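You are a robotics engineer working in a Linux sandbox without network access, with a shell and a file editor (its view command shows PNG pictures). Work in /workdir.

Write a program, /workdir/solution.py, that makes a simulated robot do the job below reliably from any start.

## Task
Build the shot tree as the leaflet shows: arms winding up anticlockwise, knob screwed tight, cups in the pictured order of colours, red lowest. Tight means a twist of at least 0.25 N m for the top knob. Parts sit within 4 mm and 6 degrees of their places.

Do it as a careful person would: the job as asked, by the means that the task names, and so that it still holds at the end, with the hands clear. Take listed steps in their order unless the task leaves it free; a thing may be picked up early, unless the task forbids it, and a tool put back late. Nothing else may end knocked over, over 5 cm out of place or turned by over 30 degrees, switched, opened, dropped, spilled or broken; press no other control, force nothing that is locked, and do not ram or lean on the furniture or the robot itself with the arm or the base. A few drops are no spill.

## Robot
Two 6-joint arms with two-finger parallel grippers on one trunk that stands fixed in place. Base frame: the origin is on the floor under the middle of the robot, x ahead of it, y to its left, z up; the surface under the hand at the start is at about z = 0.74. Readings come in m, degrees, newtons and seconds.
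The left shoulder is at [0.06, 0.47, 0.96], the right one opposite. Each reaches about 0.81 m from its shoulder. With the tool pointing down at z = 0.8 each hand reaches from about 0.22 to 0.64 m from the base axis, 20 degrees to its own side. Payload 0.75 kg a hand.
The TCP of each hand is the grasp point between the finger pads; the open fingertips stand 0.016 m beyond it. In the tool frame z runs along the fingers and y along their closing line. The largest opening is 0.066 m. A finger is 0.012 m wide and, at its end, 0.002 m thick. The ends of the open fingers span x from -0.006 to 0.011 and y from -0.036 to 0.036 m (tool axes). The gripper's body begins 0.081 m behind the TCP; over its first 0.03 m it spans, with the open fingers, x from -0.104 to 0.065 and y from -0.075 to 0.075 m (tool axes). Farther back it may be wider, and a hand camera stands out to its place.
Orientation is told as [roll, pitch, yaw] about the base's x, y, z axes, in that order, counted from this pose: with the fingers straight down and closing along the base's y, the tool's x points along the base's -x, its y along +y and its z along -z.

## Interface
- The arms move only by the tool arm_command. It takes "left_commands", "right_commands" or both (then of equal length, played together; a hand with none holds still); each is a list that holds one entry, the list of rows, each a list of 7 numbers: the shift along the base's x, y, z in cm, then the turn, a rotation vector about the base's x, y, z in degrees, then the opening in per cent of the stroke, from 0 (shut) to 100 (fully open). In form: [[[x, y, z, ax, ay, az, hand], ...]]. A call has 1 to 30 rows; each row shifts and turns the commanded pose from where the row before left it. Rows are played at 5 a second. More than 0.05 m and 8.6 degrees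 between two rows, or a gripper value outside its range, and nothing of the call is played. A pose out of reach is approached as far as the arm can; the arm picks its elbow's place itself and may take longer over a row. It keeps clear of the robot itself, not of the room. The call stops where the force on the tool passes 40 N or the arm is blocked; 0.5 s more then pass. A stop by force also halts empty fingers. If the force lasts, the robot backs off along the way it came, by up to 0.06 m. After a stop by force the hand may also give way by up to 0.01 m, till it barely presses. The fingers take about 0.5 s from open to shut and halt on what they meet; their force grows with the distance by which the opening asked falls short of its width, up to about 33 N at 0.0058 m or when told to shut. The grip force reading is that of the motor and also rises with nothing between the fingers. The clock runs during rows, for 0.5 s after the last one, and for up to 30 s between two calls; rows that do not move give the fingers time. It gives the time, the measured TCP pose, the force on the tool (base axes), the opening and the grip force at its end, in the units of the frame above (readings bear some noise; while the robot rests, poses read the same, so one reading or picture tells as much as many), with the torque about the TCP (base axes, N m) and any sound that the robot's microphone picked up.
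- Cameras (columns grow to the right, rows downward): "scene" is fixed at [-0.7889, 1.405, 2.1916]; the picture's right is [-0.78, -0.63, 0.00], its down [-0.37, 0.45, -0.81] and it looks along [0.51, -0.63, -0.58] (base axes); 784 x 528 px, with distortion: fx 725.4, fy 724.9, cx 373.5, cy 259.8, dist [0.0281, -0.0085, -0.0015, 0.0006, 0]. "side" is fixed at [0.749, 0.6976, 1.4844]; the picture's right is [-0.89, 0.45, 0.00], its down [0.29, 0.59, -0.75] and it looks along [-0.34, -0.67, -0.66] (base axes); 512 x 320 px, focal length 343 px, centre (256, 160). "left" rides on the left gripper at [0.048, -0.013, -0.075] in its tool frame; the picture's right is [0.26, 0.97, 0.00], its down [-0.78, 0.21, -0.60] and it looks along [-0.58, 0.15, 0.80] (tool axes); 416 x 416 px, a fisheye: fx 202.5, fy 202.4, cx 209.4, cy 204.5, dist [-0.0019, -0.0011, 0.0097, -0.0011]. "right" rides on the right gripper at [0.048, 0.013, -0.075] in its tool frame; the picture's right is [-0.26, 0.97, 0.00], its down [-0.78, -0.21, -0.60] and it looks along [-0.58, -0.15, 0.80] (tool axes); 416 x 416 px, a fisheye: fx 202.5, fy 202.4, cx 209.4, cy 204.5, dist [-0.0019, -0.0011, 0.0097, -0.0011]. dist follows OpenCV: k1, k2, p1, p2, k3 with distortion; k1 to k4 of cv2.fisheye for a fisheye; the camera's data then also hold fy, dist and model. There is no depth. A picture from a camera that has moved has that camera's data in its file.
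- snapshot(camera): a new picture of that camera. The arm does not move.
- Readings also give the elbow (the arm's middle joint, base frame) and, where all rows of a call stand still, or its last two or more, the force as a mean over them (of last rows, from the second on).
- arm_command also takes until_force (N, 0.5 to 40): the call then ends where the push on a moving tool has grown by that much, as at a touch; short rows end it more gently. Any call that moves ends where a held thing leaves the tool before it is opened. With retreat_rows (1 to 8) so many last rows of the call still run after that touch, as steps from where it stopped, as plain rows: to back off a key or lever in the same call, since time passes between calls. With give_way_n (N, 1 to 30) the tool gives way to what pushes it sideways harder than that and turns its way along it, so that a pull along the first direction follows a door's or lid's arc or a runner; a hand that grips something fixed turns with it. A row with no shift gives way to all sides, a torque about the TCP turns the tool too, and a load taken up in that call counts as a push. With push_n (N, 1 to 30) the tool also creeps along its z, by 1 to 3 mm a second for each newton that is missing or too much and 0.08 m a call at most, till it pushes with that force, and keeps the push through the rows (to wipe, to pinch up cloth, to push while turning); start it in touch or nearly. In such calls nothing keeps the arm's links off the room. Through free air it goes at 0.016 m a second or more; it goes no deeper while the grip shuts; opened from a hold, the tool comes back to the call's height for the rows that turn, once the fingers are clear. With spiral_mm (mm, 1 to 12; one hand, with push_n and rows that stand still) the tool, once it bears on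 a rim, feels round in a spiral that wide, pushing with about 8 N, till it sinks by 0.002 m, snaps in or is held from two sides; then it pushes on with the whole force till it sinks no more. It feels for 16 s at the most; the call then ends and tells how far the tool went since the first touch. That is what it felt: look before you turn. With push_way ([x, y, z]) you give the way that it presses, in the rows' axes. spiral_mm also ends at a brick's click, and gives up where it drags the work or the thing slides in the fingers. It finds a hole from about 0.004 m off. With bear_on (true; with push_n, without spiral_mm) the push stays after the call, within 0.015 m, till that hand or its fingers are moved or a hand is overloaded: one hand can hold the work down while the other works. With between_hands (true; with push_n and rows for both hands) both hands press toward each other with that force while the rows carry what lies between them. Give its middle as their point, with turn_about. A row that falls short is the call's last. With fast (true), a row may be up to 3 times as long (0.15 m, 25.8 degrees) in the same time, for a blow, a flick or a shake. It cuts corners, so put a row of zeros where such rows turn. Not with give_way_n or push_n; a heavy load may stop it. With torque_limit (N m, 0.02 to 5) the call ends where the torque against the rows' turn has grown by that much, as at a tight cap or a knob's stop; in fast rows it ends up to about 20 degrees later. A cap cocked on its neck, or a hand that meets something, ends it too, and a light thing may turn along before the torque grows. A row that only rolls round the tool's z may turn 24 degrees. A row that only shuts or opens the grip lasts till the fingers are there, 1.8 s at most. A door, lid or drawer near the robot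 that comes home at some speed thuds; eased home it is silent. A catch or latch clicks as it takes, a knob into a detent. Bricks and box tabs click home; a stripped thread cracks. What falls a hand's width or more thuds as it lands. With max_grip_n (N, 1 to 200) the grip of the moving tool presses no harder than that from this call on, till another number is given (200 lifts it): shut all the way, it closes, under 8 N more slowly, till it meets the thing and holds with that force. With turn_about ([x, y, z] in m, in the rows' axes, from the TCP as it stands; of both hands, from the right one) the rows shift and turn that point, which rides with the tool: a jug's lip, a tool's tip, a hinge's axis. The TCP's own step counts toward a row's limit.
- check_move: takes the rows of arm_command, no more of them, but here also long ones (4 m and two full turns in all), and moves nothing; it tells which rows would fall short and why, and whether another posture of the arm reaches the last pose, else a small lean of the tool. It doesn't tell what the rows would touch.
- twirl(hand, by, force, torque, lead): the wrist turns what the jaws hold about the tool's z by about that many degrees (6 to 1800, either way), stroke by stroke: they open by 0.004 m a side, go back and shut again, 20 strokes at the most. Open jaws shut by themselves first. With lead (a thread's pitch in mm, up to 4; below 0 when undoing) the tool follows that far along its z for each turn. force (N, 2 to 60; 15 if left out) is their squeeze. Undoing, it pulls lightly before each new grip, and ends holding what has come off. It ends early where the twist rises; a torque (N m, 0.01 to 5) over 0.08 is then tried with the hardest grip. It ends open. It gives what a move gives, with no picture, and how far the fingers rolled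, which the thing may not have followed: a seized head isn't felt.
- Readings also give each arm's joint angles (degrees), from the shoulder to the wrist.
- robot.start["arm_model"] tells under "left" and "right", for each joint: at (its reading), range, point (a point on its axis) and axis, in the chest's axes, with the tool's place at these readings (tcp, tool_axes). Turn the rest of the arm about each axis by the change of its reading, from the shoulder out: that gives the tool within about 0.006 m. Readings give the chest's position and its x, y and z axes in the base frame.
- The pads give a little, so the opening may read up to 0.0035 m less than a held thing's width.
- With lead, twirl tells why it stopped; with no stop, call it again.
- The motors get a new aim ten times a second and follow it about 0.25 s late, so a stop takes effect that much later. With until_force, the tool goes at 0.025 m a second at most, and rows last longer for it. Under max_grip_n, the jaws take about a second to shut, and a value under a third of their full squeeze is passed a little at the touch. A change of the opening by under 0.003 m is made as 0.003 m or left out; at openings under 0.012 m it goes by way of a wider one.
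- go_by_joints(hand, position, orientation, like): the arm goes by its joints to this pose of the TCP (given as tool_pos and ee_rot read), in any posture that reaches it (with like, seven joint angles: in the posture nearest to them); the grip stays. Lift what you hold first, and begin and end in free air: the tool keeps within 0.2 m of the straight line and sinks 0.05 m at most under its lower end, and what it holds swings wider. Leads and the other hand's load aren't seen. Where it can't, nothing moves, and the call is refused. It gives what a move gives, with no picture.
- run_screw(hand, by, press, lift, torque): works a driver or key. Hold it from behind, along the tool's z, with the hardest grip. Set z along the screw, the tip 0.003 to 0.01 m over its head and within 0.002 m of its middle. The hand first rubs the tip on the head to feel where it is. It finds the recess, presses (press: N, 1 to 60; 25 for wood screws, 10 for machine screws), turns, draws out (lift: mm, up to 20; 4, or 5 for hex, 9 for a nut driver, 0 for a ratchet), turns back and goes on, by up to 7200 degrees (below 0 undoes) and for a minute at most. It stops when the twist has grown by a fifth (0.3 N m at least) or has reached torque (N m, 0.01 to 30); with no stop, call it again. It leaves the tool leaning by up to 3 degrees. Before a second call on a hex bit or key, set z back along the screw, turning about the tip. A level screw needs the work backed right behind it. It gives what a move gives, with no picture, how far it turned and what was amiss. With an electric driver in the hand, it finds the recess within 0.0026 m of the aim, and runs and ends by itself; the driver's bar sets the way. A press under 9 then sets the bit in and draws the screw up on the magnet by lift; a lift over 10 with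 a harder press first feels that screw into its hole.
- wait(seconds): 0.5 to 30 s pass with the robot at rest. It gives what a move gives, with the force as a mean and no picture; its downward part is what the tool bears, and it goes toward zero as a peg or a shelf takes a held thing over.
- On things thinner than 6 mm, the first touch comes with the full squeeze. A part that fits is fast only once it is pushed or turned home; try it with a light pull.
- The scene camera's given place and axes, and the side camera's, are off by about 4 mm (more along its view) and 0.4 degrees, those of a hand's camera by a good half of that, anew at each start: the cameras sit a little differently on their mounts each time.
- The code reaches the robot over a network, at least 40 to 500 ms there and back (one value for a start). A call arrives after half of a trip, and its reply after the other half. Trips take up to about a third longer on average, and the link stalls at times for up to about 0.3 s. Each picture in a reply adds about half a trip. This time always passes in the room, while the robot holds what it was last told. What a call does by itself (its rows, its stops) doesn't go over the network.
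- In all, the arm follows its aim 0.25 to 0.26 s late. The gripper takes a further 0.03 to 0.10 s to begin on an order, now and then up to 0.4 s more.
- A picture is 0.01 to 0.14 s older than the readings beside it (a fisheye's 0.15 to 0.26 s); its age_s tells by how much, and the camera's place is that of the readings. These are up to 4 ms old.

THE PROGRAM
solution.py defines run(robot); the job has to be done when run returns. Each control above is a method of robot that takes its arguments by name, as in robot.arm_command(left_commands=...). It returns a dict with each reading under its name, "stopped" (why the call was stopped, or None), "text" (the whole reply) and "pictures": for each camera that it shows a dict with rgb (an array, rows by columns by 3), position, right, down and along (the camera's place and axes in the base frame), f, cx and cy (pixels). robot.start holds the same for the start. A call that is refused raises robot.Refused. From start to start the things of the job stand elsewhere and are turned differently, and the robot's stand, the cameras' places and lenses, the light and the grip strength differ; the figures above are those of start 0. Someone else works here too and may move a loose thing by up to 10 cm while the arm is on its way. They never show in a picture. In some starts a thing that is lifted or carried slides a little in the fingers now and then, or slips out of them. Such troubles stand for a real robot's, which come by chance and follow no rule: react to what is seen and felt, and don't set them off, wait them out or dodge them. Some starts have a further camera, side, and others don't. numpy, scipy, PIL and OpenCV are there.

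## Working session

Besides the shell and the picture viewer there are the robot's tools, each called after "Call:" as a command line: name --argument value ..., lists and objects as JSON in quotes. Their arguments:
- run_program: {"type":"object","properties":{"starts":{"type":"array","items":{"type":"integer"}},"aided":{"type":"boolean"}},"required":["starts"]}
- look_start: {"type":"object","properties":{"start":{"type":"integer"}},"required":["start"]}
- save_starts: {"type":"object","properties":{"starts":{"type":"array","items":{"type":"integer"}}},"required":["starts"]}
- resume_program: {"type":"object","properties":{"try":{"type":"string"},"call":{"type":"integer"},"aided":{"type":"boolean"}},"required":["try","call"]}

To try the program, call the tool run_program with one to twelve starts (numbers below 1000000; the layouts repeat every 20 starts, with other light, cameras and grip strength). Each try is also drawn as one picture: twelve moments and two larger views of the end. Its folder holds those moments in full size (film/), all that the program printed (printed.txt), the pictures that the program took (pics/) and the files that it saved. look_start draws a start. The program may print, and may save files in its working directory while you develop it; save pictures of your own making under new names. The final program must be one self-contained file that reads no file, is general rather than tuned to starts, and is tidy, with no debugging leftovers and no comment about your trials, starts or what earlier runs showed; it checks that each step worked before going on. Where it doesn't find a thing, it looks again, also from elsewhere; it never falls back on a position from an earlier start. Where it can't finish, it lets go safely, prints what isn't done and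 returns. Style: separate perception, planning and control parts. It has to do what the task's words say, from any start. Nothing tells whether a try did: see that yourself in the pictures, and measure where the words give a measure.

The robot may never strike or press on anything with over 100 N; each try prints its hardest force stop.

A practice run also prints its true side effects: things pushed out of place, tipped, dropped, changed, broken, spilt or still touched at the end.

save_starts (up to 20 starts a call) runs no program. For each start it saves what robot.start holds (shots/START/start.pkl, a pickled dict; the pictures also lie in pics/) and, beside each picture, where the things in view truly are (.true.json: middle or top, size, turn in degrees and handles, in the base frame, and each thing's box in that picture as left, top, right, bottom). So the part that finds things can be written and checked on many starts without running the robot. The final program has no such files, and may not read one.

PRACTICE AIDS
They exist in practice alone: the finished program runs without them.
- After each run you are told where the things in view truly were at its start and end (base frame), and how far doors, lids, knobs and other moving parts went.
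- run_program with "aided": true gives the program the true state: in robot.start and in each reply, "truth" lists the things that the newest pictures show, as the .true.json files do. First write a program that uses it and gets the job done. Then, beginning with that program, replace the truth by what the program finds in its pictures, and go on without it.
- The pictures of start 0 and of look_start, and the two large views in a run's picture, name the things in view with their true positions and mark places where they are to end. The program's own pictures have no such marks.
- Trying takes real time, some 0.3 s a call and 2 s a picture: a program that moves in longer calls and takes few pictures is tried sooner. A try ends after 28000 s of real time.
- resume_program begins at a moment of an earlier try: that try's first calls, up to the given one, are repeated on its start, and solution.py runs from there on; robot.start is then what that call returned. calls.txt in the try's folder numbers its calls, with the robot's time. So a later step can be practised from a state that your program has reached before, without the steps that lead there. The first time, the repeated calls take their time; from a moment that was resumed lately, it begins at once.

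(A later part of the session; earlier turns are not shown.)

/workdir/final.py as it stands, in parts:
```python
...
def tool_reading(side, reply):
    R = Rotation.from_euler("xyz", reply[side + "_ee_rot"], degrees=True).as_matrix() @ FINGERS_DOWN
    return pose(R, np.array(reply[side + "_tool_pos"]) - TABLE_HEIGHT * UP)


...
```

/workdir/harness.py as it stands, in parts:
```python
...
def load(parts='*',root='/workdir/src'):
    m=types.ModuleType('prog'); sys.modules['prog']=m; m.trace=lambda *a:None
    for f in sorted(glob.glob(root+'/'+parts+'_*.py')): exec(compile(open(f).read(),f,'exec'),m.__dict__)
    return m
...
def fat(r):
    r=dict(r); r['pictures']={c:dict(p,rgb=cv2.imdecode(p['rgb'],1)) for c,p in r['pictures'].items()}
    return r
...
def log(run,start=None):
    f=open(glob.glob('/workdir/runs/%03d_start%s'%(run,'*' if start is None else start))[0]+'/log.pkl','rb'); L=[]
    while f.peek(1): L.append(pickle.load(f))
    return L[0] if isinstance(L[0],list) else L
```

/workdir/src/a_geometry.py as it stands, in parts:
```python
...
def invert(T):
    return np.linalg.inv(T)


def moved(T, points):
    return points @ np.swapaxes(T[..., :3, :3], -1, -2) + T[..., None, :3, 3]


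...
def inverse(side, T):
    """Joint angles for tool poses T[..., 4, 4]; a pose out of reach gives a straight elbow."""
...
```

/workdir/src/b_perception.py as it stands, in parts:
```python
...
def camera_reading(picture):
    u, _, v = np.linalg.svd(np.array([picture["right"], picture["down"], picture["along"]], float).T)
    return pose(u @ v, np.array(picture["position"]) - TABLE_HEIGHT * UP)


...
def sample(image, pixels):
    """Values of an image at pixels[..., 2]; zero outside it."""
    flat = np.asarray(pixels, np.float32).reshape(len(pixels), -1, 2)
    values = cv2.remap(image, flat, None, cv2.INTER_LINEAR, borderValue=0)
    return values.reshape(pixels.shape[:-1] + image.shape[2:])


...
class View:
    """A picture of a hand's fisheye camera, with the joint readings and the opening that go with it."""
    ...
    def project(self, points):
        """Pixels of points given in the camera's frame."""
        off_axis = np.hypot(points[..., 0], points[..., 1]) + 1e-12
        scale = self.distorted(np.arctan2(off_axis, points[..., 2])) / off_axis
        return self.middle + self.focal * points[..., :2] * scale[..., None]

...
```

Call:
run_program --starts '[800,801,802,805,808,809,812,814,817,819]'

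```text
start 800: the program ran to its end; ended at 1918 s after 964 calls; force stops 0; side effects: none; picture: runs/035_start800/film.png
truly, at the start (base frame, m): tree arm middle [0.305, 0.145, 0.75], turned 78.0 degrees; red shot cup middle [0.278, -0.439, 0.768], turned -15.0 degrees; tree arm middle [0.301, -0.27, 0.75], turned -52.0 degrees; orange shot cup middle [0.51, 0.302, 0.768], turned 92.0 degrees; tree arm middle [0.416, 0.19, 0.75], turned -120.0 degrees; yellow shot cup middle [0.608, -0.3, 0.768], turned 170.0 degrees; tree arm middle [0.409, -0.277, 0.75], turned -97.0 degrees; green shot cup middle [0.347, 0.368, 0.768], turned -111.0 degrees; tree arm middle [0.621, 0.022, 0.75], turned -72.0 degrees; teal shot cup middle [0.375, -0.423, 0.768], turned 168.0 degrees; tree arm middle [0.528, -0.207, 0.75], turned 90.0 degrees; blue shot cup middle [0.651, 0.315, 0.768], turned 21.0 degrees; tree arm middle [0.586, 0.186, 0.75], turned 117.0 degrees; purple shot cup middle [0.466, -0.402, 0.768], turned 168.0 degrees; tree arm middle [0.603, -0.14, 0.75], turned 86.0 degrees; pink shot cup middle [0.437, 0.42, 0.768], turned 134.0 degrees
truly, at the end (base frame, m): tree arm middle [0.517, -0.012, 0.91], turned -2.0 degrees; red shot cup middle [0.468, 0.089, 0.806], turned 91.0 degrees; tree arm middle [0.428, -0.046, 0.847], turned -136.0 degrees; orange shot cup middle [0.397, 0.06, 0.827], turned -45.0 degrees; tree arm middle [0.467, 0.041, 0.784], turned 89.0 degrees; yellow shot cup middle [0.366, -0.008, 0.848], turned 155.0 degrees; tree arm middle [0.414, -0.009, 0.826], turned 179.0 degrees; green shot cup middle [0.395, -0.078, 0.869], turned 158.0 degrees; tree arm middle [0.464, -0.062, 0.868], turned -92.0 degrees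; teal shot cup middle [0.463, -0.108, 0.89], turned 93.0 degrees; tree arm middle [0.43, 0.027, 0.805], turned 134.0 degrees; blue shot cup middle [0.533, -0.081, 0.911], turned 35.0 degrees; tree arm middle [0.503, 0.025, 0.931], turned 43.0 degrees; purple shot cup middle [0.564, -0.014, 0.932], turned 164.0 degrees; tree arm middle [0.501, -0.048, 0.889], turned -47.0 degrees; pink shot cup middle [0.538, 0.057, 0.953], turned 42.0 degrees
Setback: the arm slipped out of the right hand
Setback: the arm slipped out of the right hand
Setback: the arm slipped out of the right hand
The shot tree is built.
calls 965 real 2231 cpu 100

start 801: the program ran to its end; ended at 1401 s after 663 calls; force stops 0; side effects: none; picture: runs/035_start801/film.png
truly, at the start (base frame, m): tree arm middle [0.439, 0.368, 0.75], turned 107.0 degrees; red shot cup middle [0.437, -0.507, 0.768], turned -125.0 degrees; tree arm middle [0.415, -0.279, 0.75], turned 10.0 degrees; orange shot cup middle [0.632, 0.076, 0.768], turned -79.0 degrees; tree arm middle [0.48, 0.16, 0.75], turned -78.0 degrees; yellow shot cup middle [0.611, -0.382, 0.768], turned -159.0 degrees; tree arm middle [0.45, -0.169, 0.75], turned 162.0 degrees; green shot cup middle [0.372, 0.216, 0.768], turned -75.0 degrees; tree arm middle [0.633, -0.045, 0.75], turned -84.0 degrees; teal shot cup middle [0.347, -0.383, 0.768], turned -156.0 degrees; tree arm middle [0.537, -0.405, 0.75], turned -85.0 degrees; blue shot cup middle [0.322, 0.413, 0.768], turned -159.0 degrees; tree arm middle [0.3, 0.001, 0.75], turned -129.0 degrees; purple shot cup middle [0.293, -0.265, 0.768], turned -11.0 degrees; tree arm middle [0.608, -0.209, 0.75], turned -45.0 degrees; pink shot cup middle [0.631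, 0.267, 0.768], turned -102.0 degrees
truly, at the end (base frame, m): tree arm middle [0.517, -0.011, 0.868], turned -1.0 degrees; red shot cup middle [0.367, -0.008, 0.806], turned 114.0 degrees; tree arm middle [0.466, 0.041, 0.91], turned 89.0 degrees; orange shot cup middle [0.396, -0.079, 0.827], turned -50.0 degrees; tree arm middle [0.464, -0.061, 0.826], turned -91.0 degrees; yellow shot cup middle [0.464, -0.107, 0.848], turned -145.0 degrees; tree arm middle [0.414, -0.009, 0.784], turned 179.0 degrees; green shot cup middle [0.534, -0.08, 0.869], turned 120.0 degrees; tree arm middle [0.43, 0.027, 0.931], turned 134.0 degrees; teal shot cup middle [0.563, -0.011, 0.89], turned -157.0 degrees; tree arm middle [0.501, -0.047, 0.847], turned -46.0 degrees; blue shot cup middle [0.535, 0.058, 0.911], turned 94.0 degrees; tree arm middle [0.503, 0.026, 0.889], turned 44.0 degrees; purple shot cup middle [0.469, 0.089, 0.932], turned -73.0 degrees; tree arm middle [0.429, -0.046, 0.805], turned -136.0 degrees; pink shot cup middle [0.397, 0.059, 0.953], turned 137.0 degrees
The shot tree is built.
calls 664 real 1664 cpu 67

start 802: the program ran to its end; ended at 1511 s after 807 calls; force stops 0; side effects: none; picture: runs/035_start802/film.png
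truly, at the start (base frame, m): tree arm middle [0.324, 0.214, 0.75], turned 90.0 degrees; red shot cup middle [0.546, -0.305, 0.768], turned -178.0 degrees; tree arm middle [0.284, -0.173, 0.75], turned -92.0 degrees; orange shot cup middle [0.378, 0.448, 0.768], turned -2.0 degrees; tree arm middle [0.404, 0.248, 0.75], turned 86.0 degrees; yellow shot cup middle [0.477, -0.422, 0.768], turned 109.0 degrees; tree arm middle [0.424, -0.211, 0.75], turned -56.0 degrees; green shot cup middle [0.33, 0.379, 0.768], turned -73.0 degrees; tree arm middle [0.502, 0.181, 0.75], turned 91.0 degrees; teal shot cup middle [0.634, -0.236, 0.768], turned -47.0 degrees; tree arm middle [0.639, 0.039, 0.75], turned -164.0 degrees; blue shot cup middle [0.495, 0.456, 0.768], turned -133.0 degrees; tree arm middle [0.749, 0.325, 0.75], turned -23.0 degrees; purple shot cup middle [0.373, -0.448, 0.768], turned 105.0 degrees; tree arm middle [0.674, 0.178, 0.75], turned 29.0 degrees; pink shot cup middle [0.576, 0.288, 0.768], turned -122.0 degrees
truly, at the end (base frame, m): tree arm middle [0.43, -0.044, 0.847], turned -138.0 degrees; red shot cup middle [0.473, 0.089, 0.806], turned 108.0 degrees; tree arm middle [0.416, -0.007, 0.826], turned 178.0 degrees; orange shot cup middle [0.4, 0.063, 0.827], turned 177.0 degrees; tree arm middle [0.519, -0.012, 0.91], turned -3.0 degrees; yellow shot cup middle [0.37, -0.005, 0.848], turned 63.0 degrees; tree arm middle [0.433, 0.028, 0.805], turned 133.0 degrees; green shot cup middle [0.397, -0.075, 0.869], turned -164.0 degrees; tree arm middle [0.47, 0.042, 0.784], turned 88.0 degrees; teal shot cup middle [0.463, -0.108, 0.89], turned -47.0 degrees; tree arm middle [0.506, 0.025, 0.931], turned 42.0 degrees; blue shot cup middle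 [0.535, -0.081, 0.911], turned -106.0 degrees; tree arm middle [0.465, -0.061, 0.868], turned -93.0 degrees; purple shot cup middle [0.567, -0.014, 0.932], turned 119.0 degrees; tree arm middle [0.502, -0.047, 0.889], turned -48.0 degrees; pink shot cup middle [0.542, 0.056, 0.953], turned 175.0 degrees
The shot tree is built.
calls 808 real 1882 cpu 80

start 805: the program ran to its end; ended at 1611 s after 871 calls; force stops 0; side effects: none; picture: runs/035_start805/film.png
truly, at the start (base frame, m): tree arm middle [0.307, -0.034, 0.75], turned -117.0 degrees; red shot cup middle [0.313, -0.499, 0.768], turned 66.0 degrees; tree arm middle [0.465, -0.276, 0.75], turned -68.0 degrees; orange shot cup middle [0.289, 0.235, 0.768], turned -87.0 degrees; tree arm middle [0.516, 0.229, 0.75], turned -7.0 degrees; yellow shot cup middle [0.507, -0.422, 0.768], turned -35.0 degrees; tree arm middle [0.356, -0.301, 0.75], turned -79.0 degrees; green shot cup middle [0.531, 0.118, 0.768], turned -58.0 degrees; tree arm middle [0.664, 0.17, 0.75], turned -103.0 degrees; teal shot cup middle [0.498, -0.516, 0.768], turned -97.0 degrees; tree arm middle [0.623, -0.003, 0.75], turned 82.0 degrees; blue shot cup middle [0.474, 0.306, 0.768], turned 16.0 degrees; tree arm middle [0.541, 0.439, 0.75], turned -164.0 degrees; purple shot cup middle [0.396, -0.505, 0.768], turned -132.0 degrees; tree arm middle [0.568, -0.279, 0.75], turned -91.0 degrees; pink shot cup middle [0.299, 0.092, 0.768], turned 165.0 degrees
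truly, at the end (base frame, m): tree arm middle [0.501, -0.097, 0.847], turned -46.0 degrees; red shot cup middle [0.367, -0.06, 0.806], turned 156.0 degrees; tree arm middle [0.414, -0.06, 0.784], turned 180.0 degrees; orange shot cup middle [0.397, -0.131, 0.827], turned 153.0 degrees; tree arm middle [0.503, -0.025, 0.889], turned 43.0 degrees; yellow shot cup middle [0.466, -0.158, 0.848], turned -85.0 degrees; tree arm middle [0.465, -0.112, 0.826], turned -91.0 degrees; green shot cup middle [0.535, -0.13, 0.869], turned 46.0 degrees; tree arm middle [0.467, -0.009, 0.91], turned 88.0 degrees; teal shot cup middle [0.563, -0.061, 0.89], turned 142.0 degrees; tree arm middle [0.43, -0.023, 0.931], turned 133.0 degrees; blue shot cup middle [0.536, 0.006, 0.911], turned -91.0 degrees; tree arm middle [0.517, -0.061, 0.868], turned -1.0 degrees; purple shot cup middle [0.469, 0.037, 0.932], turned 81.0 degrees; tree arm middle [0.429, -0.096, 0.805], turned -135.0 degrees; pink shot cup middle [0.399, 0.011, 0.953], turned 162.0 degrees
Setback: the arm slipped out of the right hand
Setback: the arm slipped out of the right hand
Setback: the arm slipped out of the left hand
The shot tree is built.
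calls 872 real 1995 cpu 93

start 808: the program ran to its end; ended at 1495 s after 816 calls; force stops 0; side effects: none; picture: runs/035_start808/film.png
truly, at the start (base frame, m): tree arm middle [0.495, 0.404, 0.75], turned 98.0 degrees; red shot cup middle [0.561, -0.229, 0.768], turned 177.0 degrees; tree arm middle [0.332, -0.419, 0.75], turned 3.0 degrees; orange shot cup middle [0.328, 0.339, 0.768], turned -80.0 degrees; tree arm middle [0.636, 0.416, 0.75], turned 103.0 degrees; yellow shot cup middle [0.327, -0.282, 0.768], turned 56.0 degrees; tree arm middle [0.512, -0.129, 0.75], turned 1.0 degrees; green shot cup middle [0.409, 0.264, 0.768], turned 58.0 degrees; tree arm middle [0.485, 0.192, 0.75], turned 87.0 degrees; teal shot cup middle [0.639, -0.299, 0.768], turned -25.0 degrees; tree arm middle [0.452, -0.213, 0.75], turned -22.0 degrees; blue shot cup middle [0.613, 0.242, 0.768], turned -132.0 degrees; tree arm middle [0.623, 0.101, 0.75], turned -65.0 degrees; purple shot cup middle [0.502, -0.372, 0.768], turned -4.0 degrees; tree arm middle [0.64, -0.18, 0.75], turned 78.0 degrees; pink shot cup middle [0.383, 0.125, 0.768], turned 174.0 degrees
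truly, at the end (base frame, m): tree arm middle [0.516, -0.012, 0.868], turned -2.0 degrees; red shot cup middle [0.367, -0.009, 0.806], turned 102.0 degrees; tree arm middle [0.414, -0.01, 0.784], turned 179.0 degrees; orange shot cup middle [0.394, -0.079, 0.827], turned -155.0 degrees; tree arm middle [0.467, 0.041, 0.91], turned 87.0 degrees; yellow shot cup middle [0.464, -0.107, 0.848], turned -36.0 degrees; tree arm middle [0.464, -0.062, 0.826], turned -91.0 degrees; green shot cup middle [0.532, -0.08, 0.869], turned 86.0 degrees; tree arm middle [0.503, 0.025, 0.889], turned 42.0 degrees; teal shot cup middle [0.564, -0.013, 0.89], turned -11.0 degrees; tree arm middle [0.428, -0.046, 0.805], turned -136.0 degrees; blue shot cup middle [0.538, 0.057, 0.911], turned 136.0 degrees; tree arm middle [0.501, -0.048, 0.847], turned -46.0 degrees; purple shot cup middle [0.47, 0.089, 0.932], turned -22.0 degrees; tree arm middle [0.43, 0.027, 0.931], turned 133.0 degrees; pink shot cup middle [0.4, 0.062, 0.953], turned -54.0 degrees
Setback: the arm is not where it was
The shot tree is built.
calls 817 real 1876 cpu 81

start 809: the program ran to its end; ended at 1317 s after 684 calls; force stops 0; side effects: none; picture: runs/035_start809/film.png
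truly, at the start (base frame, m): tree arm middle [0.26, -0.119, 0.75], turned -114.0 degrees; red shot cup middle [0.392, -0.548, 0.768], turned -44.0 degrees; tree arm middle [0.272, -0.334, 0.75], turned -96.0 degrees; orange shot cup middle [0.501, 0.292, 0.768], turned -30.0 degrees; tree arm middle [0.316, 0.112, 0.75], turned 145.0 degrees; yellow shot cup middle [0.604, -0.429, 0.768], turned 47.0 degrees; tree arm middle [0.356, -0.231, 0.75], turned -93.0 degrees; green shot cup middle [0.311, 0.246, 0.768], turned -142.0 degrees; tree arm middle [0.428, 0.382, 0.75], turned -168.0 degrees; teal shot cup middle [0.499, -0.419, 0.768], turned -177.0 degrees; tree arm middle [0.547, -0.211, 0.75], turned 103.0 degrees; blue shot cup middle [0.555, 0.182, 0.768], turned 88.0 degrees; tree arm middle [0.662, 0.109, 0.75], turned -106.0 degrees; purple shot cup middle [0.43, -0.198, 0.768], turned -81.0 degrees; tree arm middle [0.612, -0.036, 0.75], turned -169.0 degrees; pink shot cup middle [0.296, 0.385, 0.768], turned -91.0 degrees
truly, at the end (base frame, m): tree arm middle [0.379, -0.024, 0.805], turned 135.0 degrees; red shot cup middle [0.414, 0.037, 0.806], turned 106.0 degrees; tree arm middle [0.378, -0.096, 0.847], turned -136.0 degrees; orange shot cup middle [0.346, 0.008, 0.827], turned -170.0 degrees; tree arm middle [0.466, -0.062, 0.91], turned -2.0 degrees; yellow shot cup middle [0.317, -0.061, 0.848], turned -47.0 degrees; tree arm middle [0.415, -0.009, 0.784], turned 90.0 degrees; green shot cup middle [0.346, -0.129, 0.869], turned 157.0 degrees; tree arm middle [0.414, -0.112, 0.868], turned -91.0 degrees; teal shot cup middle [0.415, -0.159, 0.89], turned 123.0 degrees; tree arm middle [0.364, -0.06, 0.826], turned 180.0 degrees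; blue shot cup middle [0.483, -0.131, 0.911], turned 86.0 degrees; tree arm middle [0.452, -0.025, 0.931], turned 44.0 degrees; purple shot cup middle [0.514, -0.062, 0.932], turned -142.0 degrees; tree arm middle [0.451, -0.098, 0.889], turned -47.0 degrees; pink shot cup middle [0.486, 0.007, 0.953], turned 133.0 degrees
The shot tree is built.
calls 685 real 1635 cpu 67

start 812: the program ran to its end; ended at 1595 s after 762 calls; force stops 0; side effects: none; picture: runs/035_start812/film.png
truly, at the start (base frame, m): tree arm middle [0.303, 0.05, 0.75], turned 92.0 degrees; red shot cup middle [0.347, -0.274, 0.768], turned 132.0 degrees; tree arm middle [0.358, -0.426, 0.75], turned -117.0 degrees; orange shot cup middle [0.313, 0.208, 0.768], turned 49.0 degrees; tree arm middle [0.438, 0.029, 0.75], turned 178.0 degrees; yellow shot cup middle [0.572, -0.562, 0.768], turned -126.0 degrees; tree arm middle [0.646, -0.394, 0.75], turned 91.0 degrees; green shot cup middle [0.335, 0.323, 0.768], turned 150.0 degrees; tree arm middle [0.512, 0.165, 0.75], turned -42.0 degrees; teal shot cup middle [0.528, -0.452, 0.768], turned 119.0 degrees; tree arm middle [0.473, -0.294, 0.75], turned 93.0 degrees; blue shot cup middle [0.634, 0.019, 0.768], turned 143.0 degrees; tree arm middle [0.677, 0.146, 0.75], turned 30.0 degrees; purple shot cup middle [0.302, -0.542, 0.768], turned -9.0 degrees; tree arm middle [0.605, -0.217, 0.75], turned -106.0 degrees; pink shot cup middle [0.52, 0.354, 0.768], turned -170.0 degrees
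truly, at the end (base frame, m): tree arm middle [0.429, -0.146, 0.826], turned -136.0 degrees; red shot cup middle [0.397, -0.039, 0.806], turned -4.0 degrees; tree arm middle [0.465, -0.161, 0.847], turned -91.0 degrees; orange shot cup middle [0.368, -0.108, 0.827], turned -41.0 degrees; tree arm middle [0.517, -0.111, 0.889], turned -2.0 degrees; yellow shot cup middle [0.397, -0.178, 0.848], turned -158.0 degrees; tree arm middle [0.501, -0.147, 0.868], turned -46.0 degrees; green shot cup middle [0.465, -0.207, 0.869], turned 165.0 degrees; tree arm middle [0.503, -0.075, 0.91], turned 43.0 degrees; teal shot cup middle [0.535, -0.18, 0.89], turned 118.0 degrees; tree arm middle [0.43, -0.073, 0.784], turned 134.0 degrees; blue shot cup middle [0.564, -0.113, 0.911], turned -175.0 degrees; tree arm middle [0.468, -0.058, 0.931], turned 87.0 degrees; purple shot cup middle [0.539, -0.043, 0.932], turned 154.0 degrees; tree arm middle [0.414, -0.109, 0.805], turned 179.0 degrees; pink shot cup middle [0.47, -0.011, 0.953], turned 110.0 degrees
The shot tree is built.
calls 763 real 1950 cpu 70

start 814: the program ran to its end; ended at 1379 s after 725 calls; force stops 0; side effects: none; picture: runs/035_start814/film.png
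truly, at the start (base frame, m): tree arm middle [0.474, 0.28, 0.75], turned 90.0 degrees; red shot cup middle [0.306, -0.467, 0.768], turned 18.0 degrees; tree arm middle [0.285, -0.257, 0.75], turned -82.0 degrees; orange shot cup middle [0.559, 0.36, 0.768], turned 149.0 degrees; tree arm middle [0.335, 0.185, 0.75], turned 118.0 degrees; yellow shot cup middle [0.589, -0.357, 0.768], turned 52.0 degrees; tree arm middle [0.288, -0.093, 0.75], turned 126.0 degrees; green shot cup middle [0.337, 0.5, 0.768], turned -67.0 degrees; tree arm middle [0.611, 0.455, 0.75], turned -18.0 degrees; teal shot cup middle [0.384, -0.382, 0.768], turned -146.0 degrees; tree arm middle [0.535, -0.234, 0.75], turned 121.0 degrees; blue shot cup middle [0.457, 0.436, 0.768], turned 119.0 degrees; tree arm middle [0.637, 0.244, 0.75], turned -169.0 degrees; purple shot cup middle [0.414, -0.148, 0.768], turned 6.0 degrees; tree arm middle [0.632, 0.071, 0.75], turned -27.0 degrees; pink shot cup middle [0.311, 0.419, 0.768], turned -114.0 degrees
truly, at the end (base frame, m): tree arm middle [0.501, -0.048, 0.889], turned -47.0 degrees; red shot cup middle [0.468, 0.088, 0.806], turned 113.0 degrees; tree arm middle [0.414, -0.01, 0.826], turned 180.0 degrees; orange shot cup middle [0.397, 0.059, 0.827], turned 0.0 degrees; tree arm middle [0.428, -0.046, 0.847], turned -136.0 degrees; yellow shot cup middle [0.367, -0.01, 0.848], turned 21.0 degrees; tree arm middle [0.466, 0.041, 0.784], turned 89.0 degrees; green shot cup middle [0.396, -0.079, 0.869], turned 174.0 degrees; tree arm middle [0.517, -0.012, 0.91], turned -2.0 degrees; teal shot cup middle [0.464, -0.108, 0.89], turned 134.0 degrees; tree arm middle [0.43, 0.027, 0.805], turned 134.0 degrees; blue shot cup middle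 [0.533, -0.081, 0.911], turned 75.0 degrees; tree arm middle [0.503, 0.025, 0.931], turned 43.0 degrees; purple shot cup middle [0.564, -0.012, 0.932], turned -24.0 degrees; tree arm middle [0.464, -0.062, 0.868], turned -91.0 degrees; pink shot cup middle [0.537, 0.055, 0.953], turned 121.0 degrees
Setback: the arm is not where it was
The shot tree is built.
calls 726 real 1755 cpu 71

start 817: the program ran to its end; ended at 1438 s after 782 calls; force stops 0; side effects: none; picture: runs/035_start817/film.png
truly, at the start (base frame, m): tree arm middle [0.305, 0.285, 0.75], turned -85.0 degrees; red shot cup middle [0.539, -0.325, 0.768], turned 71.0 degrees; tree arm middle [0.292, -0.219, 0.75], turned -84.0 degrees; orange shot cup middle [0.393, 0.364, 0.768], turned -179.0 degrees; tree arm middle [0.659, 0.075, 0.75], turned 20.0 degrees; yellow shot cup middle [0.287, -0.343, 0.768], turned 159.0 degrees; tree arm middle [0.421, -0.254, 0.75], turned -63.0 degrees; green shot cup middle [0.529, 0.42, 0.768], turned 132.0 degrees; tree arm middle [0.668, 0.251, 0.75], turned 91.0 degrees; teal shot cup middle [0.561, -0.413, 0.768], turned 106.0 degrees; tree arm middle [0.313, -0.033, 0.75], turned 60.0 degrees; blue shot cup middle [0.407, 0.163, 0.768], turned 104.0 degrees; tree arm middle [0.508, 0.222, 0.75], turned 112.0 degrees; purple shot cup middle [0.411, -0.388, 0.768], turned -138.0 degrees; tree arm middle [0.63, -0.162, 0.75], turned -101.0 degrees; pink shot cup middle [0.645, 0.398, 0.768], turned -107.0 degrees
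truly, at the end (base frame, m): tree arm middle [0.465, -0.061, 0.868], turned -91.0 degrees; red shot cup middle [0.468, 0.089, 0.806], turned 162.0 degrees; tree arm middle [0.429, -0.046, 0.847], turned -136.0 degrees; orange shot cup middle [0.396, 0.059, 0.827], turned 16.0 degrees; tree arm middle [0.517, -0.011, 0.91], turned -2.0 degrees; yellow shot cup middle [0.367, -0.01, 0.848], turned 72.0 degrees; tree arm middle [0.414, -0.01, 0.826], turned 180.0 degrees; green shot cup middle [0.396, -0.078, 0.869], turned 43.0 degrees; tree arm middle [0.503, 0.026, 0.931], turned 43.0 degrees; teal shot cup middle [0.465, -0.107, 0.89], turned 59.0 degrees; tree arm middle [0.466, 0.042, 0.784], turned 89.0 degrees; blue shot cup middle [0.534, -0.081, 0.911], turned -123.0 degrees; tree arm middle [0.43, 0.027, 0.805], turned 135.0 degrees; purple shot cup middle [0.565, -0.012, 0.932], turned -141.0 degrees; tree arm middle [0.501, -0.047, 0.889], turned -47.0 degrees; pink shot cup middle [0.538, 0.056, 0.953], turned 179.0 degrees
The shot tree is built.
calls 783 real 1870 cpu 70

start 819: the program ran to its end; ended at 1409 s after 756 calls; force stops 0; side effects: none; picture: runs/035_start819/film.png
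truly, at the start (base frame, m): tree arm middle [0.291, 0.208, 0.75], turned 95.0 degrees; red shot cup middle [0.309, -0.353, 0.768], turned -102.0 degrees; tree arm middle [0.282, -0.052, 0.75], turned 113.0 degrees; orange shot cup middle [0.468, 0.137, 0.768], turned 45.0 degrees; tree arm middle [0.472, 0.27, 0.75], turned 161.0 degrees; yellow shot cup middle [0.608, -0.307, 0.768], turned -174.0 degrees; tree arm middle [0.37, -0.228, 0.75], turned -73.0 degrees; green shot cup middle [0.307, 0.448, 0.768], turned -35.0 degrees; tree arm middle [0.703, 0.353, 0.75], turned 154.0 degrees; teal shot cup middle [0.504, -0.404, 0.768], turned -2.0 degrees; tree arm middle [0.494, -0.269, 0.75], turned -50.0 degrees; blue shot cup middle [0.709, 0.155, 0.768], turned -100.0 degrees; tree arm middle [0.583, 0.082, 0.75], turned -92.0 degrees; purple shot cup middle [0.406, -0.5, 0.768], turned 46.0 degrees; tree arm middle [0.617, -0.126, 0.75], turned -82.0 degrees; pink shot cup middle [0.474, 0.451, 0.768], turned 153.0 degrees
truly, at the end (base frame, m): tree arm middle [0.517, -0.011, 0.91], turned -2.0 degrees; red shot cup middle [0.468, 0.089, 0.806], turned -175.0 degrees; tree arm middle [0.467, 0.042, 0.784], turned 89.0 degrees; orange shot cup middle [0.397, 0.062, 0.827], turned -150.0 degrees; tree arm middle [0.501, -0.047, 0.889], turned -47.0 degrees; yellow shot cup middle [0.367, -0.009, 0.848], turned 154.0 degrees; tree arm middle [0.43, 0.028, 0.805], turned 134.0 degrees; green shot cup middle [0.395, -0.078, 0.869], turned -156.0 degrees; tree arm middle [0.503, 0.026, 0.931], turned 43.0 degrees; teal shot cup middle [0.463, -0.108, 0.89], turned -64.0 degrees; tree arm middle [0.414, -0.008, 0.826], turned 179.0 degrees; blue shot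 cup middle [0.533, -0.081, 0.911], turned 77.0 degrees; tree arm middle [0.429, -0.045, 0.847], turned -136.0 degrees; purple shot cup middle [0.564, -0.012, 0.932], turned -45.0 degrees; tree arm middle [0.464, -0.061, 0.868], turned -92.0 degrees; pink shot cup middle [0.537, 0.057, 0.953], turned 33.0 degrees
Setback: the arm is not where it was
The shot tree is built.
calls 757 real 1787 cpu 74
```

View /workdir/runs/035_start800/film.png

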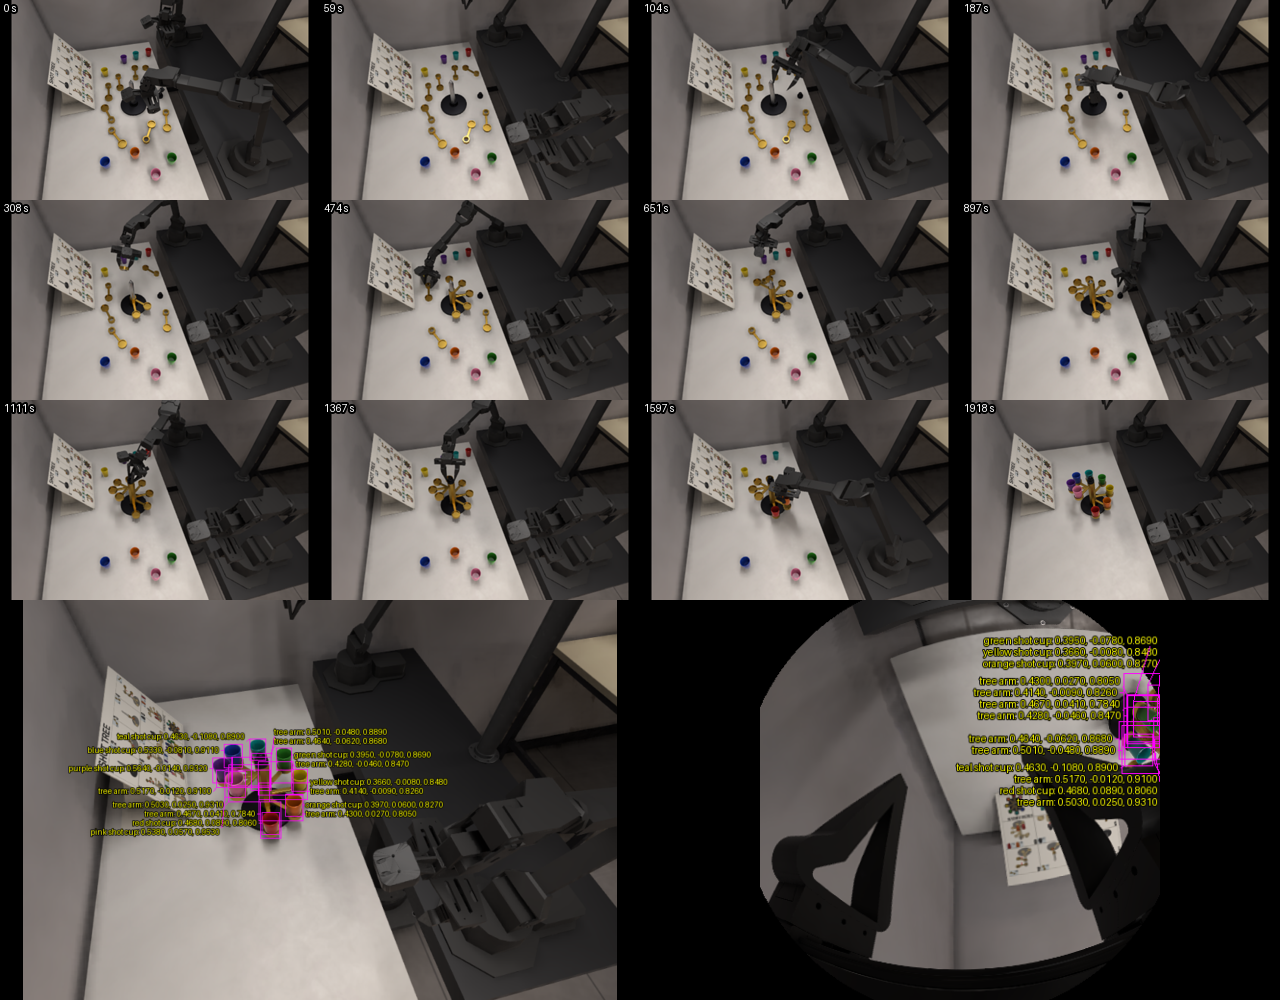

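```bash
cd /workdir; cat y1.py; python3 y1.py 35 800 801 802 805 808 809 812 814 817 819
```

```text
import harness,sys,re,collections
run=int(sys.argv[1])
for s in sys.argv[2:]:
    L=harness.log(run,int(s)); c=collections.Counter()
    for i,(n,k,r) in enumerate(L):
        t=r.get('text','')
        for l in t.split('\n'):
            if re.search('sound|thud|crack|click|heard|microph',l,re.I) and i: print(s,i,l[:150])
        if r.get('stopped'): c[r['stopped'][:50]]+=1
    print(s,dict(c))
800 324 heard: thud
800 {'stopped in row 7 (right hand): the held thing left': 2, 'stopped in row 8 (right hand): the held thing left': 1}
801 {}
802 {}
805 120 heard: thud
805 {'stopped in row 8 (right hand): the held thing left': 1, 'stopped in row 7 (right hand): the held thing left': 1, 'stopped in row 6 (left hand): the held thing left ': 1, 'stopped in row 3 (right hand): the torque grew by ': 3}
808 {}
809 {}
812 {'stopped in row 3 (right hand): the torque grew by ': 1}
814 {}
817 {'stopped in row 3 (right hand): the torque grew by ': 1, 'stopped in row 4 (right hand): the torque grew by ': 1}
819 {}
```

```bash
cd /workdir; cat > z3.py <<'E'
import harness,numpy as np,cv2,sys
P=harness.load()
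tiles=[]
for start in (800,801,805,809,812,817):
    L=harness.log(35,start); S=harness.fat(L[0][2])
    mounts={s:P.invert(P.tool_reading(s,S))@P.camera_reading(S['pictures'][s]) for s in P.SIDES}
    snaps=[(i,l) for i,l in enumerate(L) if l[0]=='snapshot']
    best=None
    for i,l in snaps[:200:2]:
        side=l[1]['camera']; pic=harness.fat(l[2])['pictures'][side]
        prev=[x for x in L[:i] if side+'_grip_width' in x[2]][-1][2]
        V=P.View(side,pic,mounts[side],P.inverse(side,P.tool_reading(side,prev)),prev[side+'_grip_width'])
        u,v=np.meshgrid(np.linspace(0.35,-0.35,900),np.linspace(0.2,-0.03,300))
        pts=np.stack([0.76+0.45*v,u,v],2)
        px=V.project(P.moved(P.invert(V.camera),pts.reshape(-1,3))).reshape(300,900,2)
        cl=P.sample(V.clear,px); res=np.linalg.norm(np.diff(px,axis=1),axis=2); res2=np.linalg.norm(np.diff(px,axis=0),axis=2)
        sc=(cl[:,300:600].mean())**4*np.minimum(res[:,300:600].mean(),res2[:,300:600].mean())
        if best is None or sc>best[0]: best=sc,cv2.remap(pic['rgb'],px.astype(np.float32),None,cv2.INTER_CUBIC)
    im=best[1][...,::-1].astype(np.float32); im=np.clip(im*240/np.percentile(im,95),0,255).astype(np.uint8); tiles.append(im)
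cv2.imwrite('v/a.png',np.vstack([np.hstack(tiles[k:k+2]) for k in (0,2,4)]))
E
python3 z3.py
```

```text
(no output)
```

View /workdir/v/a.png

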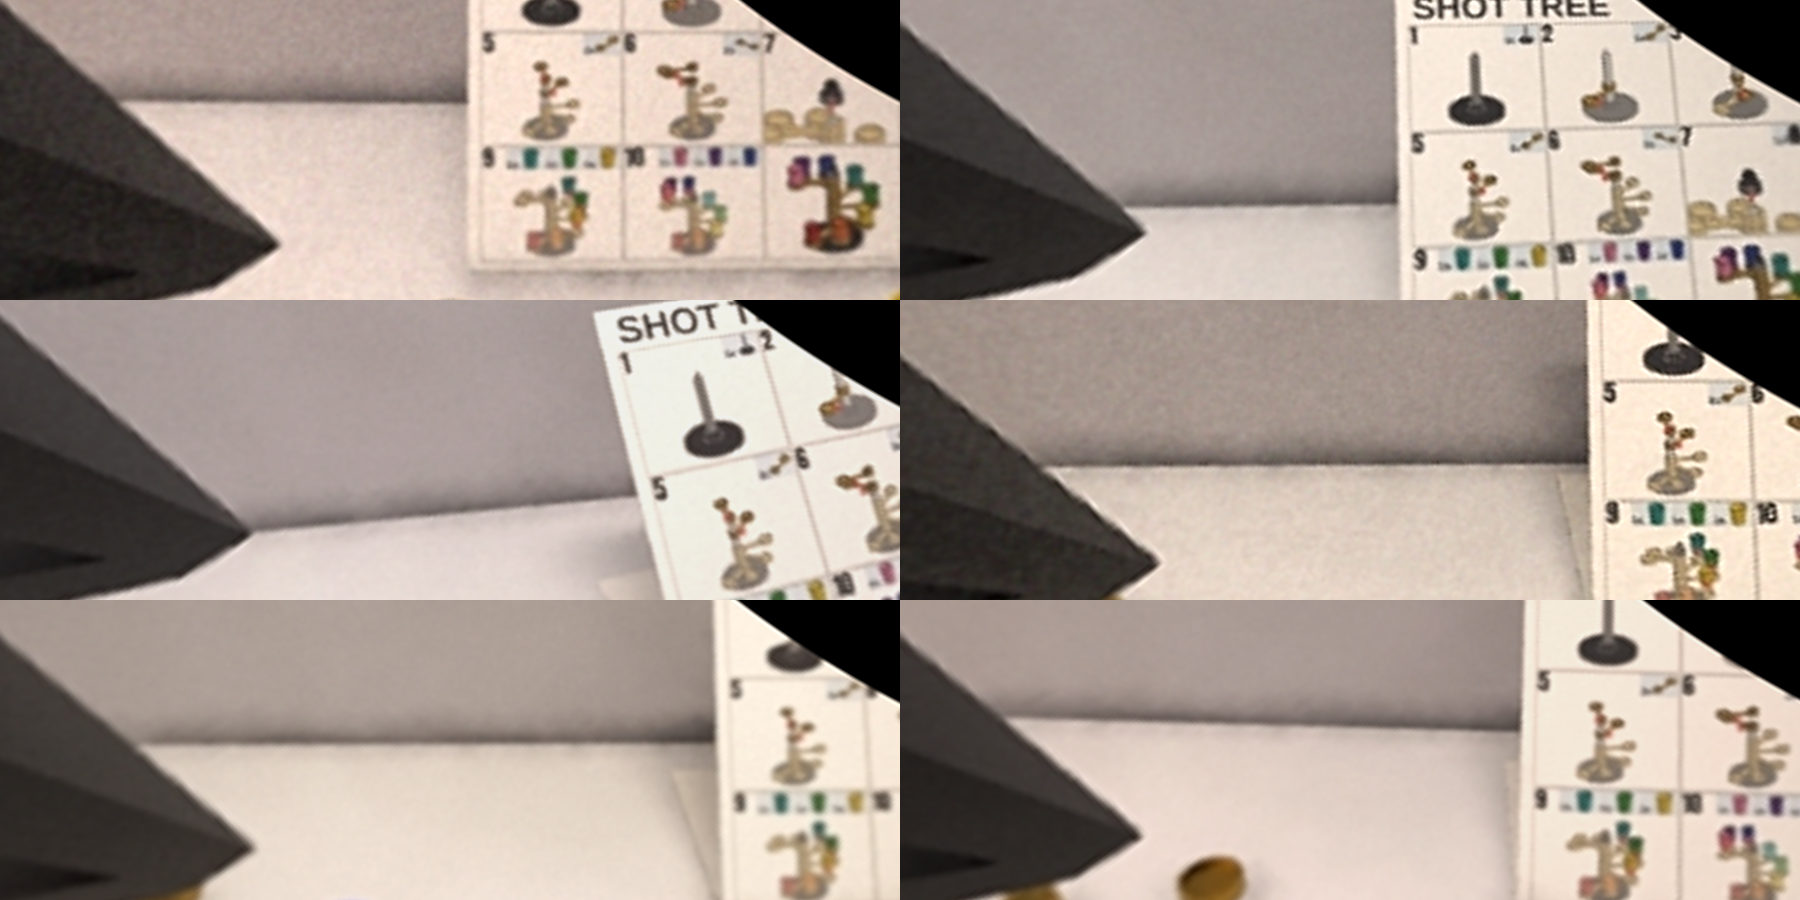

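```bash
cd /workdir; cat y2.py; for r in 29 30 31 32 35; do ls runs | grep "^0${r}_" | tr '\n' ' '; echo; done; grep -h "TROUBLE\|clear away" runs/035_*/out.txt | cut -c1-100 | sed 's/^c[0-9]* //' | awk '{print $1,$2,$3,$4,$5,$6}' | sort | uniq -c | sort -rn | head -20
```

```text
import harness,glob,re,numpy as np
for d in sorted(glob.glob('runs/0[23]*_start*')):
    m=re.match(r'runs/(\d+)_start(\d+)',d); run,s=int(m[1]),int(m[2])
    if run<26: continue
    try: txt=open(d+'/calls.txt').read()
    except: continue
    try: L=harness.log(run,s)
    except Exception: continue
    for i,(n,k,r) in enumerate(L):
        if r.get('stopped') and 'held thing' in r['stopped']:
            side='left' if 'left hand' in r['stopped'] else 'right'
            j=i
            while j>0 and not (L[j][0]=='arm_command' and 'max_grip_n' in L[j][1]): j-=1
            p0,p1=np.array(L[j][2][side+'_tool_pos']),np.array(r[side+'_tool_pos'])
            rows=len(k[side+'_commands'][0]); nth=sum(1 for a in L[:j+1] if 'max_grip_n' in a[1])
            print(run,s,i,r['stopped'][:18],'of',rows,'grip#',nth,'dt %.1f'%(r['time_s']-L[j][2]['time_s']),'calls',i-j,'from',p0,'at',p1,'d %.2f'%np.linalg.norm(p1-p0), 'w',L[j][2][side+'_grip_width'])
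029_start200 029_start202 029_start204 029_start206 029_start207 029_start208 029_start210 029_start212 029_start213 029_start214 029_start216 029_start218 
030_start300 030_start301 030_start303 030_start305 030_start309 030_start310 030_start311 030_start312 030_start315 
031_start403 031_start404 031_start405 031_start406 031_start407 031_start408 031_start413 031_start417 031_start419 
032_start500 032_start501 032_start502 032_start508 032_start510 032_start512 032_start514 032_start516 
035_start800 035_start801 035_start802 035_start805 035_start808 035_start809 035_start812 035_start814 035_start817 035_start819 
      6 TROUBLE the arm slipped out of
      3 TROUBLE the arm is not where
      1 clear away purple cup False 0.08
      1 clear away orange cup False 0.08
      1 clear away knob False 0.2704 0.0
      1 clear away knob False 0.0016 0.0
      1 clear away green cup False 0.0805
      1 clear away arm False 2.7288 0.0
      1 clear away arm False 1.3664 0.0
```

```bash
cd /workdir; sed -i 's/if run<26: continue/if run<26 or run==34: continue/' y2.py; python3 y2.py 2>&1 | cut -c1-170; grep -A12 "TROUBLE the arm slipped" runs/035_start80[05]/out.txt | grep -v " look\| travel\| force\| path" | cut -c14-200 | grep "TROUBLE\|again\|search\|clear\|=====" 
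```

```text
27 101 706 stopped in row 5 ( of 5 grip# 42 dt 23.5 calls 15 from [ 0.47 -0.01  0.96] at [ 0.45 -0.    0.96] d 0.02 w 0.0362
27 103 918 stopped in row 4 ( of 5 grip# 56 dt 26.2 calls 18 from [ 0.46 -0.01  0.95] at [ 0.45 -0.    0.97] d 0.02 w 0.0359
27 103 1671 stopped in row 4 ( of 4 grip# 115 dt 14.7 calls 10 from [0.47 0.01 0.97] at [0.49 0.02 0.98] d 0.02 w 0.0359
27 109 167 stopped in row 6 ( of 7 grip# 7 dt 1.6 calls 1 from [0.48 0.4  0.76] at [0.48 0.4  0.81] d 0.06 w 0.0353
27 115 1322 stopped in row 4 ( of 5 grip# 71 dt 21.5 calls 14 from [ 0.46 -0.01  0.96] at [0.49 0.02 0.96] d 0.04 w 0.0355
27 115 1629 stopped in row 5 ( of 5 grip# 86 dt 24.4 calls 16 from [ 0.49 -0.    0.96] at [0.51 0.02 0.96] d 0.04 w 0.036
27 115 2236 stopped in row 1 ( of 5 grip# 126 dt 1.1 calls 1 from [0.5  0.01 0.98] at [0.5  0.01 0.98] d 0.00 w 0.035
27 115 2391 stopped in row 5 ( of 5 grip# 135 dt 12.5 calls 8 from [0.5  0.01 0.97] at [0.49 0.02 0.98] d 0.01 w 0.036
27 115 2641 stopped in row 5 ( of 5 grip# 151 dt 5.0 calls 3 from [0.5  0.02 0.96] at [0.49 0.01 0.96] d 0.00 w 0.0342
30 309 67 stopped in row 7 ( of 7 grip# 2 dt 2.4 calls 1 from [ 0.57 -0.04  0.77] at [ 0.57 -0.04  0.82] d 0.05 w 0.0453
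30 310 301 stopped in row 5 ( of 20 grip# 11 dt 4.4 calls 3 from [0.31 0.12 0.76] at [0.36 0.06 0.88] d 0.15 w 0.0355
30 310 338 stopped in row 6 ( of 7 grip# 13 dt 1.6 calls 1 from [ 0.3  -0.08  0.76] at [ 0.3  -0.07  0.82] d 0.05 w 0.0355
31 405 247 stopped in row 11  of 14 grip# 7 dt 11.4 calls 4 from [0.59 0.45 0.77] at [0.34 0.12 0.82] d 0.43 w 0.0353
31 407 298 stopped in row 6 ( of 7 grip# 10 dt 1.9 calls 1 from [0.5  0.04 0.76] at [0.5  0.04 0.82] d 0.05 w 0.0439
32 500 196 stopped in row 7 ( of 23 grip# 6 dt 4.7 calls 3 from [ 0.28 -0.31  0.76] at [ 0.39 -0.22  0.88] d 0.18 w 0.0353
32 501 319 stopped in row 7 ( of 7 grip# 12 dt 2.2 calls 1 from [ 0.36 -0.15  0.77] at [ 0.36 -0.15  0.82] d 0.05 w 0.0452
32 502 287 stopped in row 7 ( of 7 grip# 10 dt 2.3 calls 1 from [0.28 0.05 0.76] at [0.28 0.05 0.81] d 0.06 w 0.0351
32 502 301 stopped in row 7 ( of 7 grip# 11 dt 1.9 calls 1 from [0.27 0.03 0.76] at [0.27 0.03 0.81] d 0.05 w 0.0353
32 512 164 stopped in row 5 ( of 7 grip# 6 dt 1.7 calls 1 from [ 0.65 -0.45  0.76] at [ 0.65 -0.45  0.82] d 0.05 w 0.0352
32 514 381 stopped in row 20  of 20 grip# 9 dt 6.9 calls 2 from [0.38 0.18 0.75] at [0.46 0.1  0.89] d 0.18 w 0.0353
32 516 49 stopped in row 7 ( of 7 grip# 1 dt 2.3 calls 1 from [ 0.62 -0.16  0.76] at [ 0.62 -0.16  0.81] d 0.05 w 0.0351
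35 800 294 stopped in row 7 ( of 7 grip# 8 dt 2.6 calls 1 from [0.3  0.09 0.76] at [0.3  0.09 0.81] d 0.05 w 0.0354
35 800 324 stopped in row 8 ( of 30 grip# 10 dt 5.4 calls 3 from [ 0.39 -0.32  0.76] at [ 0.46 -0.25  0.92] d 0.19 w 0.0354
35 800 356 stopped in row 7 ( of 24 grip# 12 dt 5.1 calls 3 from [ 0.3  -0.29  0.76] at [ 0.37 -0.19  0.92] d 0.20 w 0.0354
35 805 120 stopped in row 8 ( of 18 grip# 3 dt 5.2 calls 3 from [ 0.35 -0.27  0.76] at [ 0.47 -0.15  0.98] d 0.28 w 0.0352
35 805 158 stopped in row 7 ( of 7 grip# 5 dt 2.5 calls 1 from [0.32 0.02 0.76] at [0.32 0.02 0.81] d 0.05 w 0.035
35 805 250 stopped in row 6 ( of 7 grip# 9 dt 2.1 calls 1 from [0.46 0.24 0.76] at [0.46 0.24 0.82] d 0.05 w 0.035
t800/out.txt:c294 TROUBLE the arm slipped out of the right hand
t800/out.txt-c295 search arm
t800/out.txt-   again c299 arm | 1.17 q 0.95 c(310 128 7) tilt 0 up(-0.0 0.0) yaw 83 | 1.17 q 0.95 c(310 129 7) tilt 0 up(0.0 0.0) yaw 83 | 1.05 q 0.87 c(309 129 10) tilt 177 up(-0.1 -0.0
t800/out.txt-c299 ===== arm 7 on the post
t800/out.txt:c324 TROUBLE the arm slipped out of the right hand
t800/out.txt-c326 search arm
t800/out.txt-   again c330 arm | 1.21 q 0.99 c(465 -250 7) tilt 1 up(-0.0 -0.0) yaw -128 | 1.20 q 0.98 c(465 -250 7) tilt 1 up(-0.0 -0.0) yaw -128 | 1.05 q 0.86 c(465 -250 9) tilt 126 up(
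t800/out.txt-c330 ===== arm 7 on the post
t800/out.txt:c356 TROUBLE the arm slipped out of the right hand
t800/out.txt-c358 search arm
t800/out.txt-   again c362 arm | 1.19 q 0.97 c(359 -259 7) tilt 0 up(0.0 -0.0) yaw -61 | 1.19 q 0.97 c(359 -259 7) tilt 0 up(0.0 0.0) yaw -61 | 1.09 q 0.91 c(359 -259 9) tilt 176 up(-0.1 
t800/out.txt-c362 ===== arm 7 on the post
t805/out.txt:c120 TROUBLE the arm slipped out of the right hand
t805/out.txt-c122 search arm
t805/out.txt-   again c126 arm | 1.19 q 0.95 c(446 -227 9) tilt 0 up(-0.0 -0.0) yaw -62 | 1.17 q 0.92 c(446 -227 8) tilt 0 up(0.0 0.0) yaw -62 | 1.07 q 0.86 c(446 -227 8) tilt 177 up(-0.0
t805/out.txt-c126 ===== arm 3 on the post
t805/out.txt:c158 TROUBLE the arm slipped out of the right hand
t805/out.txt-c159 search arm
t805/out.txt-   again c163 arm | 1.15 q 0.93 c(302 -19 7) tilt 1 up(-0.0 -0.0) yaw -124 | 1.15 q 0.93 c(302 -19 7) tilt 0 up(-0.0 -0.0) yaw -124 | 0.99 q 0.81 c(302 -19 8) tilt 118 up(-0.
t805/out.txt-c163 ===== arm 4 on the post
t805/out.txt:c250 TROUBLE the arm slipped out of the left hand
t805/out.txt-c251 search arm
t805/out.txt-   again c256 arm | 1.12 q 0.98 c(505 222 7) tilt 0 up(-0.0 -0.0) yaw -16 | 1.11 q 0.98 c(505 222 7) tilt 0 up(-0.0 -0.0) yaw -16 | 1.11 q 0.98 c(505 222 7) tilt 0 up(-0.0 -0
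t805/out.txt-c256 ===== arm 6 on the post
```

```bash
cd /workdir; grep -l Traceback runs/0[23]*/out.txt; for d in runs/029* runs/03[0-2]* runs/035*; do echo -n "$(basename $d) $(tail -n 3 $d/out.txt | grep -h 'built\|Not done' | cut -c1-40) | "; done | fold -w 220; echo; grep -h "^Setback" runs/029*/out.txt runs/03[0125]*/out.txt | sort | uniq -c | sort -rn
```

```text
runs/023_start0/out.txt
runs/023_start1/out.txt
runs/023_start3/out.txt
runs/023_start5/out.txt
runs/024_start3/out.txt
029_start200  | 029_start202 Not done: pink cup in its dish | 029_start204 The shot tree is built. | 029_start206 The shot tree is built. | 029_start207 The shot tree is built. | 029_start208 The shot tree is built. | 02
9_start210  | 029_start212  | 029_start213 The shot tree is built. | 029_start214 The shot tree is built. | 029_start216 The shot tree is built. | 029_start218 The shot tree is built. | 030_start300 The shot tree is buil
t. | 030_start301 The shot tree is built. | 030_start303 Not done: arm 6 on the post, arm 7 on th | 030_start305 The shot tree is built. | 030_start309 The shot tree is built. | 030_start310 The shot tree is built. | 030
_start311 The shot tree is built. | 030_start312 The shot tree is built. | 030_start315 The shot tree is built. | 031_start403 The shot tree is built. | 031_start404 The shot tree is built. | 031_start405 The shot tree i
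s built. | 031_start406 The shot tree is built. | 031_start407 The shot tree is built. | 031_start408 The shot tree is built. | 031_start413 The shot tree is built. | 031_start417 The shot tree is built. | 031_start419 T
he shot tree is built. | 032_start500 Not done: arm 8 on the post, knob on the | 032_start501 Not done: knob on the stud, knob tight,  | 032_start502 Not done: blue cup in its dish, purple c | 032_start508 Not done: knob
 on the stud, knob tight,  | 032_start510 Not done: knob on the stud, knob tight,  | 032_start512 Not done: arm 8 on the post, knob on the | 032_start514 Not done: arm 6 on the post, arm 7 on th | 032_start516 Not done: 
arm 8 on the post, knob on the | 035_start800 The shot tree is built. | 035_start801 The shot tree is built. | 035_start802 The shot tree is built. | 035_start805 The shot tree is built. | 035_start808 The shot tree is b
uilt. | 035_start809 The shot tree is built. | 035_start812 The shot tree is built. | 035_start814 The shot tree is built. | 035_start817 The shot tree is built. | 035_start819 The shot tree is built. | 
     21 Setback: no way to take the knob to its place
     16 Setback: no way to take the arm to its place
     15 Setback: the arm is not where it was
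     14 Setback: the arm slipped out of the right hand
     14 Setback: no way to clear the arm away
     10 Setback: the arm slipped out of the left hand
      7 Setback: no way to take the pink cup to its place
      7 Setback: no way to take the blue cup to its place
      7 Setback: cannot make out the arm in the hand
      7 Setback: cannot find the arm
      5 Setback: cannot get the fingers round the arm
      4 Setback: the tree is not where it was
      4 Setback: the knob slipped out of the right hand
      2 Setback: the pink cup does not go into its dish
      1 Setback: the yellow cup slipped out of the right hand
      1 Setback: the orange cup is not where it was
      1 Setback: the left wrist cannot follow
      1 Setback: the left hand is held up
      1 Setback: the knob is not on the stud
      1 Setback: the knob is not down and tight
      1 Setback: the blue cup slipped out of the right hand
      1 Setback: the arm has shifted
      1 Setback: the arm does not go on
      1 Setback: no free way for the right arm
      1 Setback: missed the arm
```

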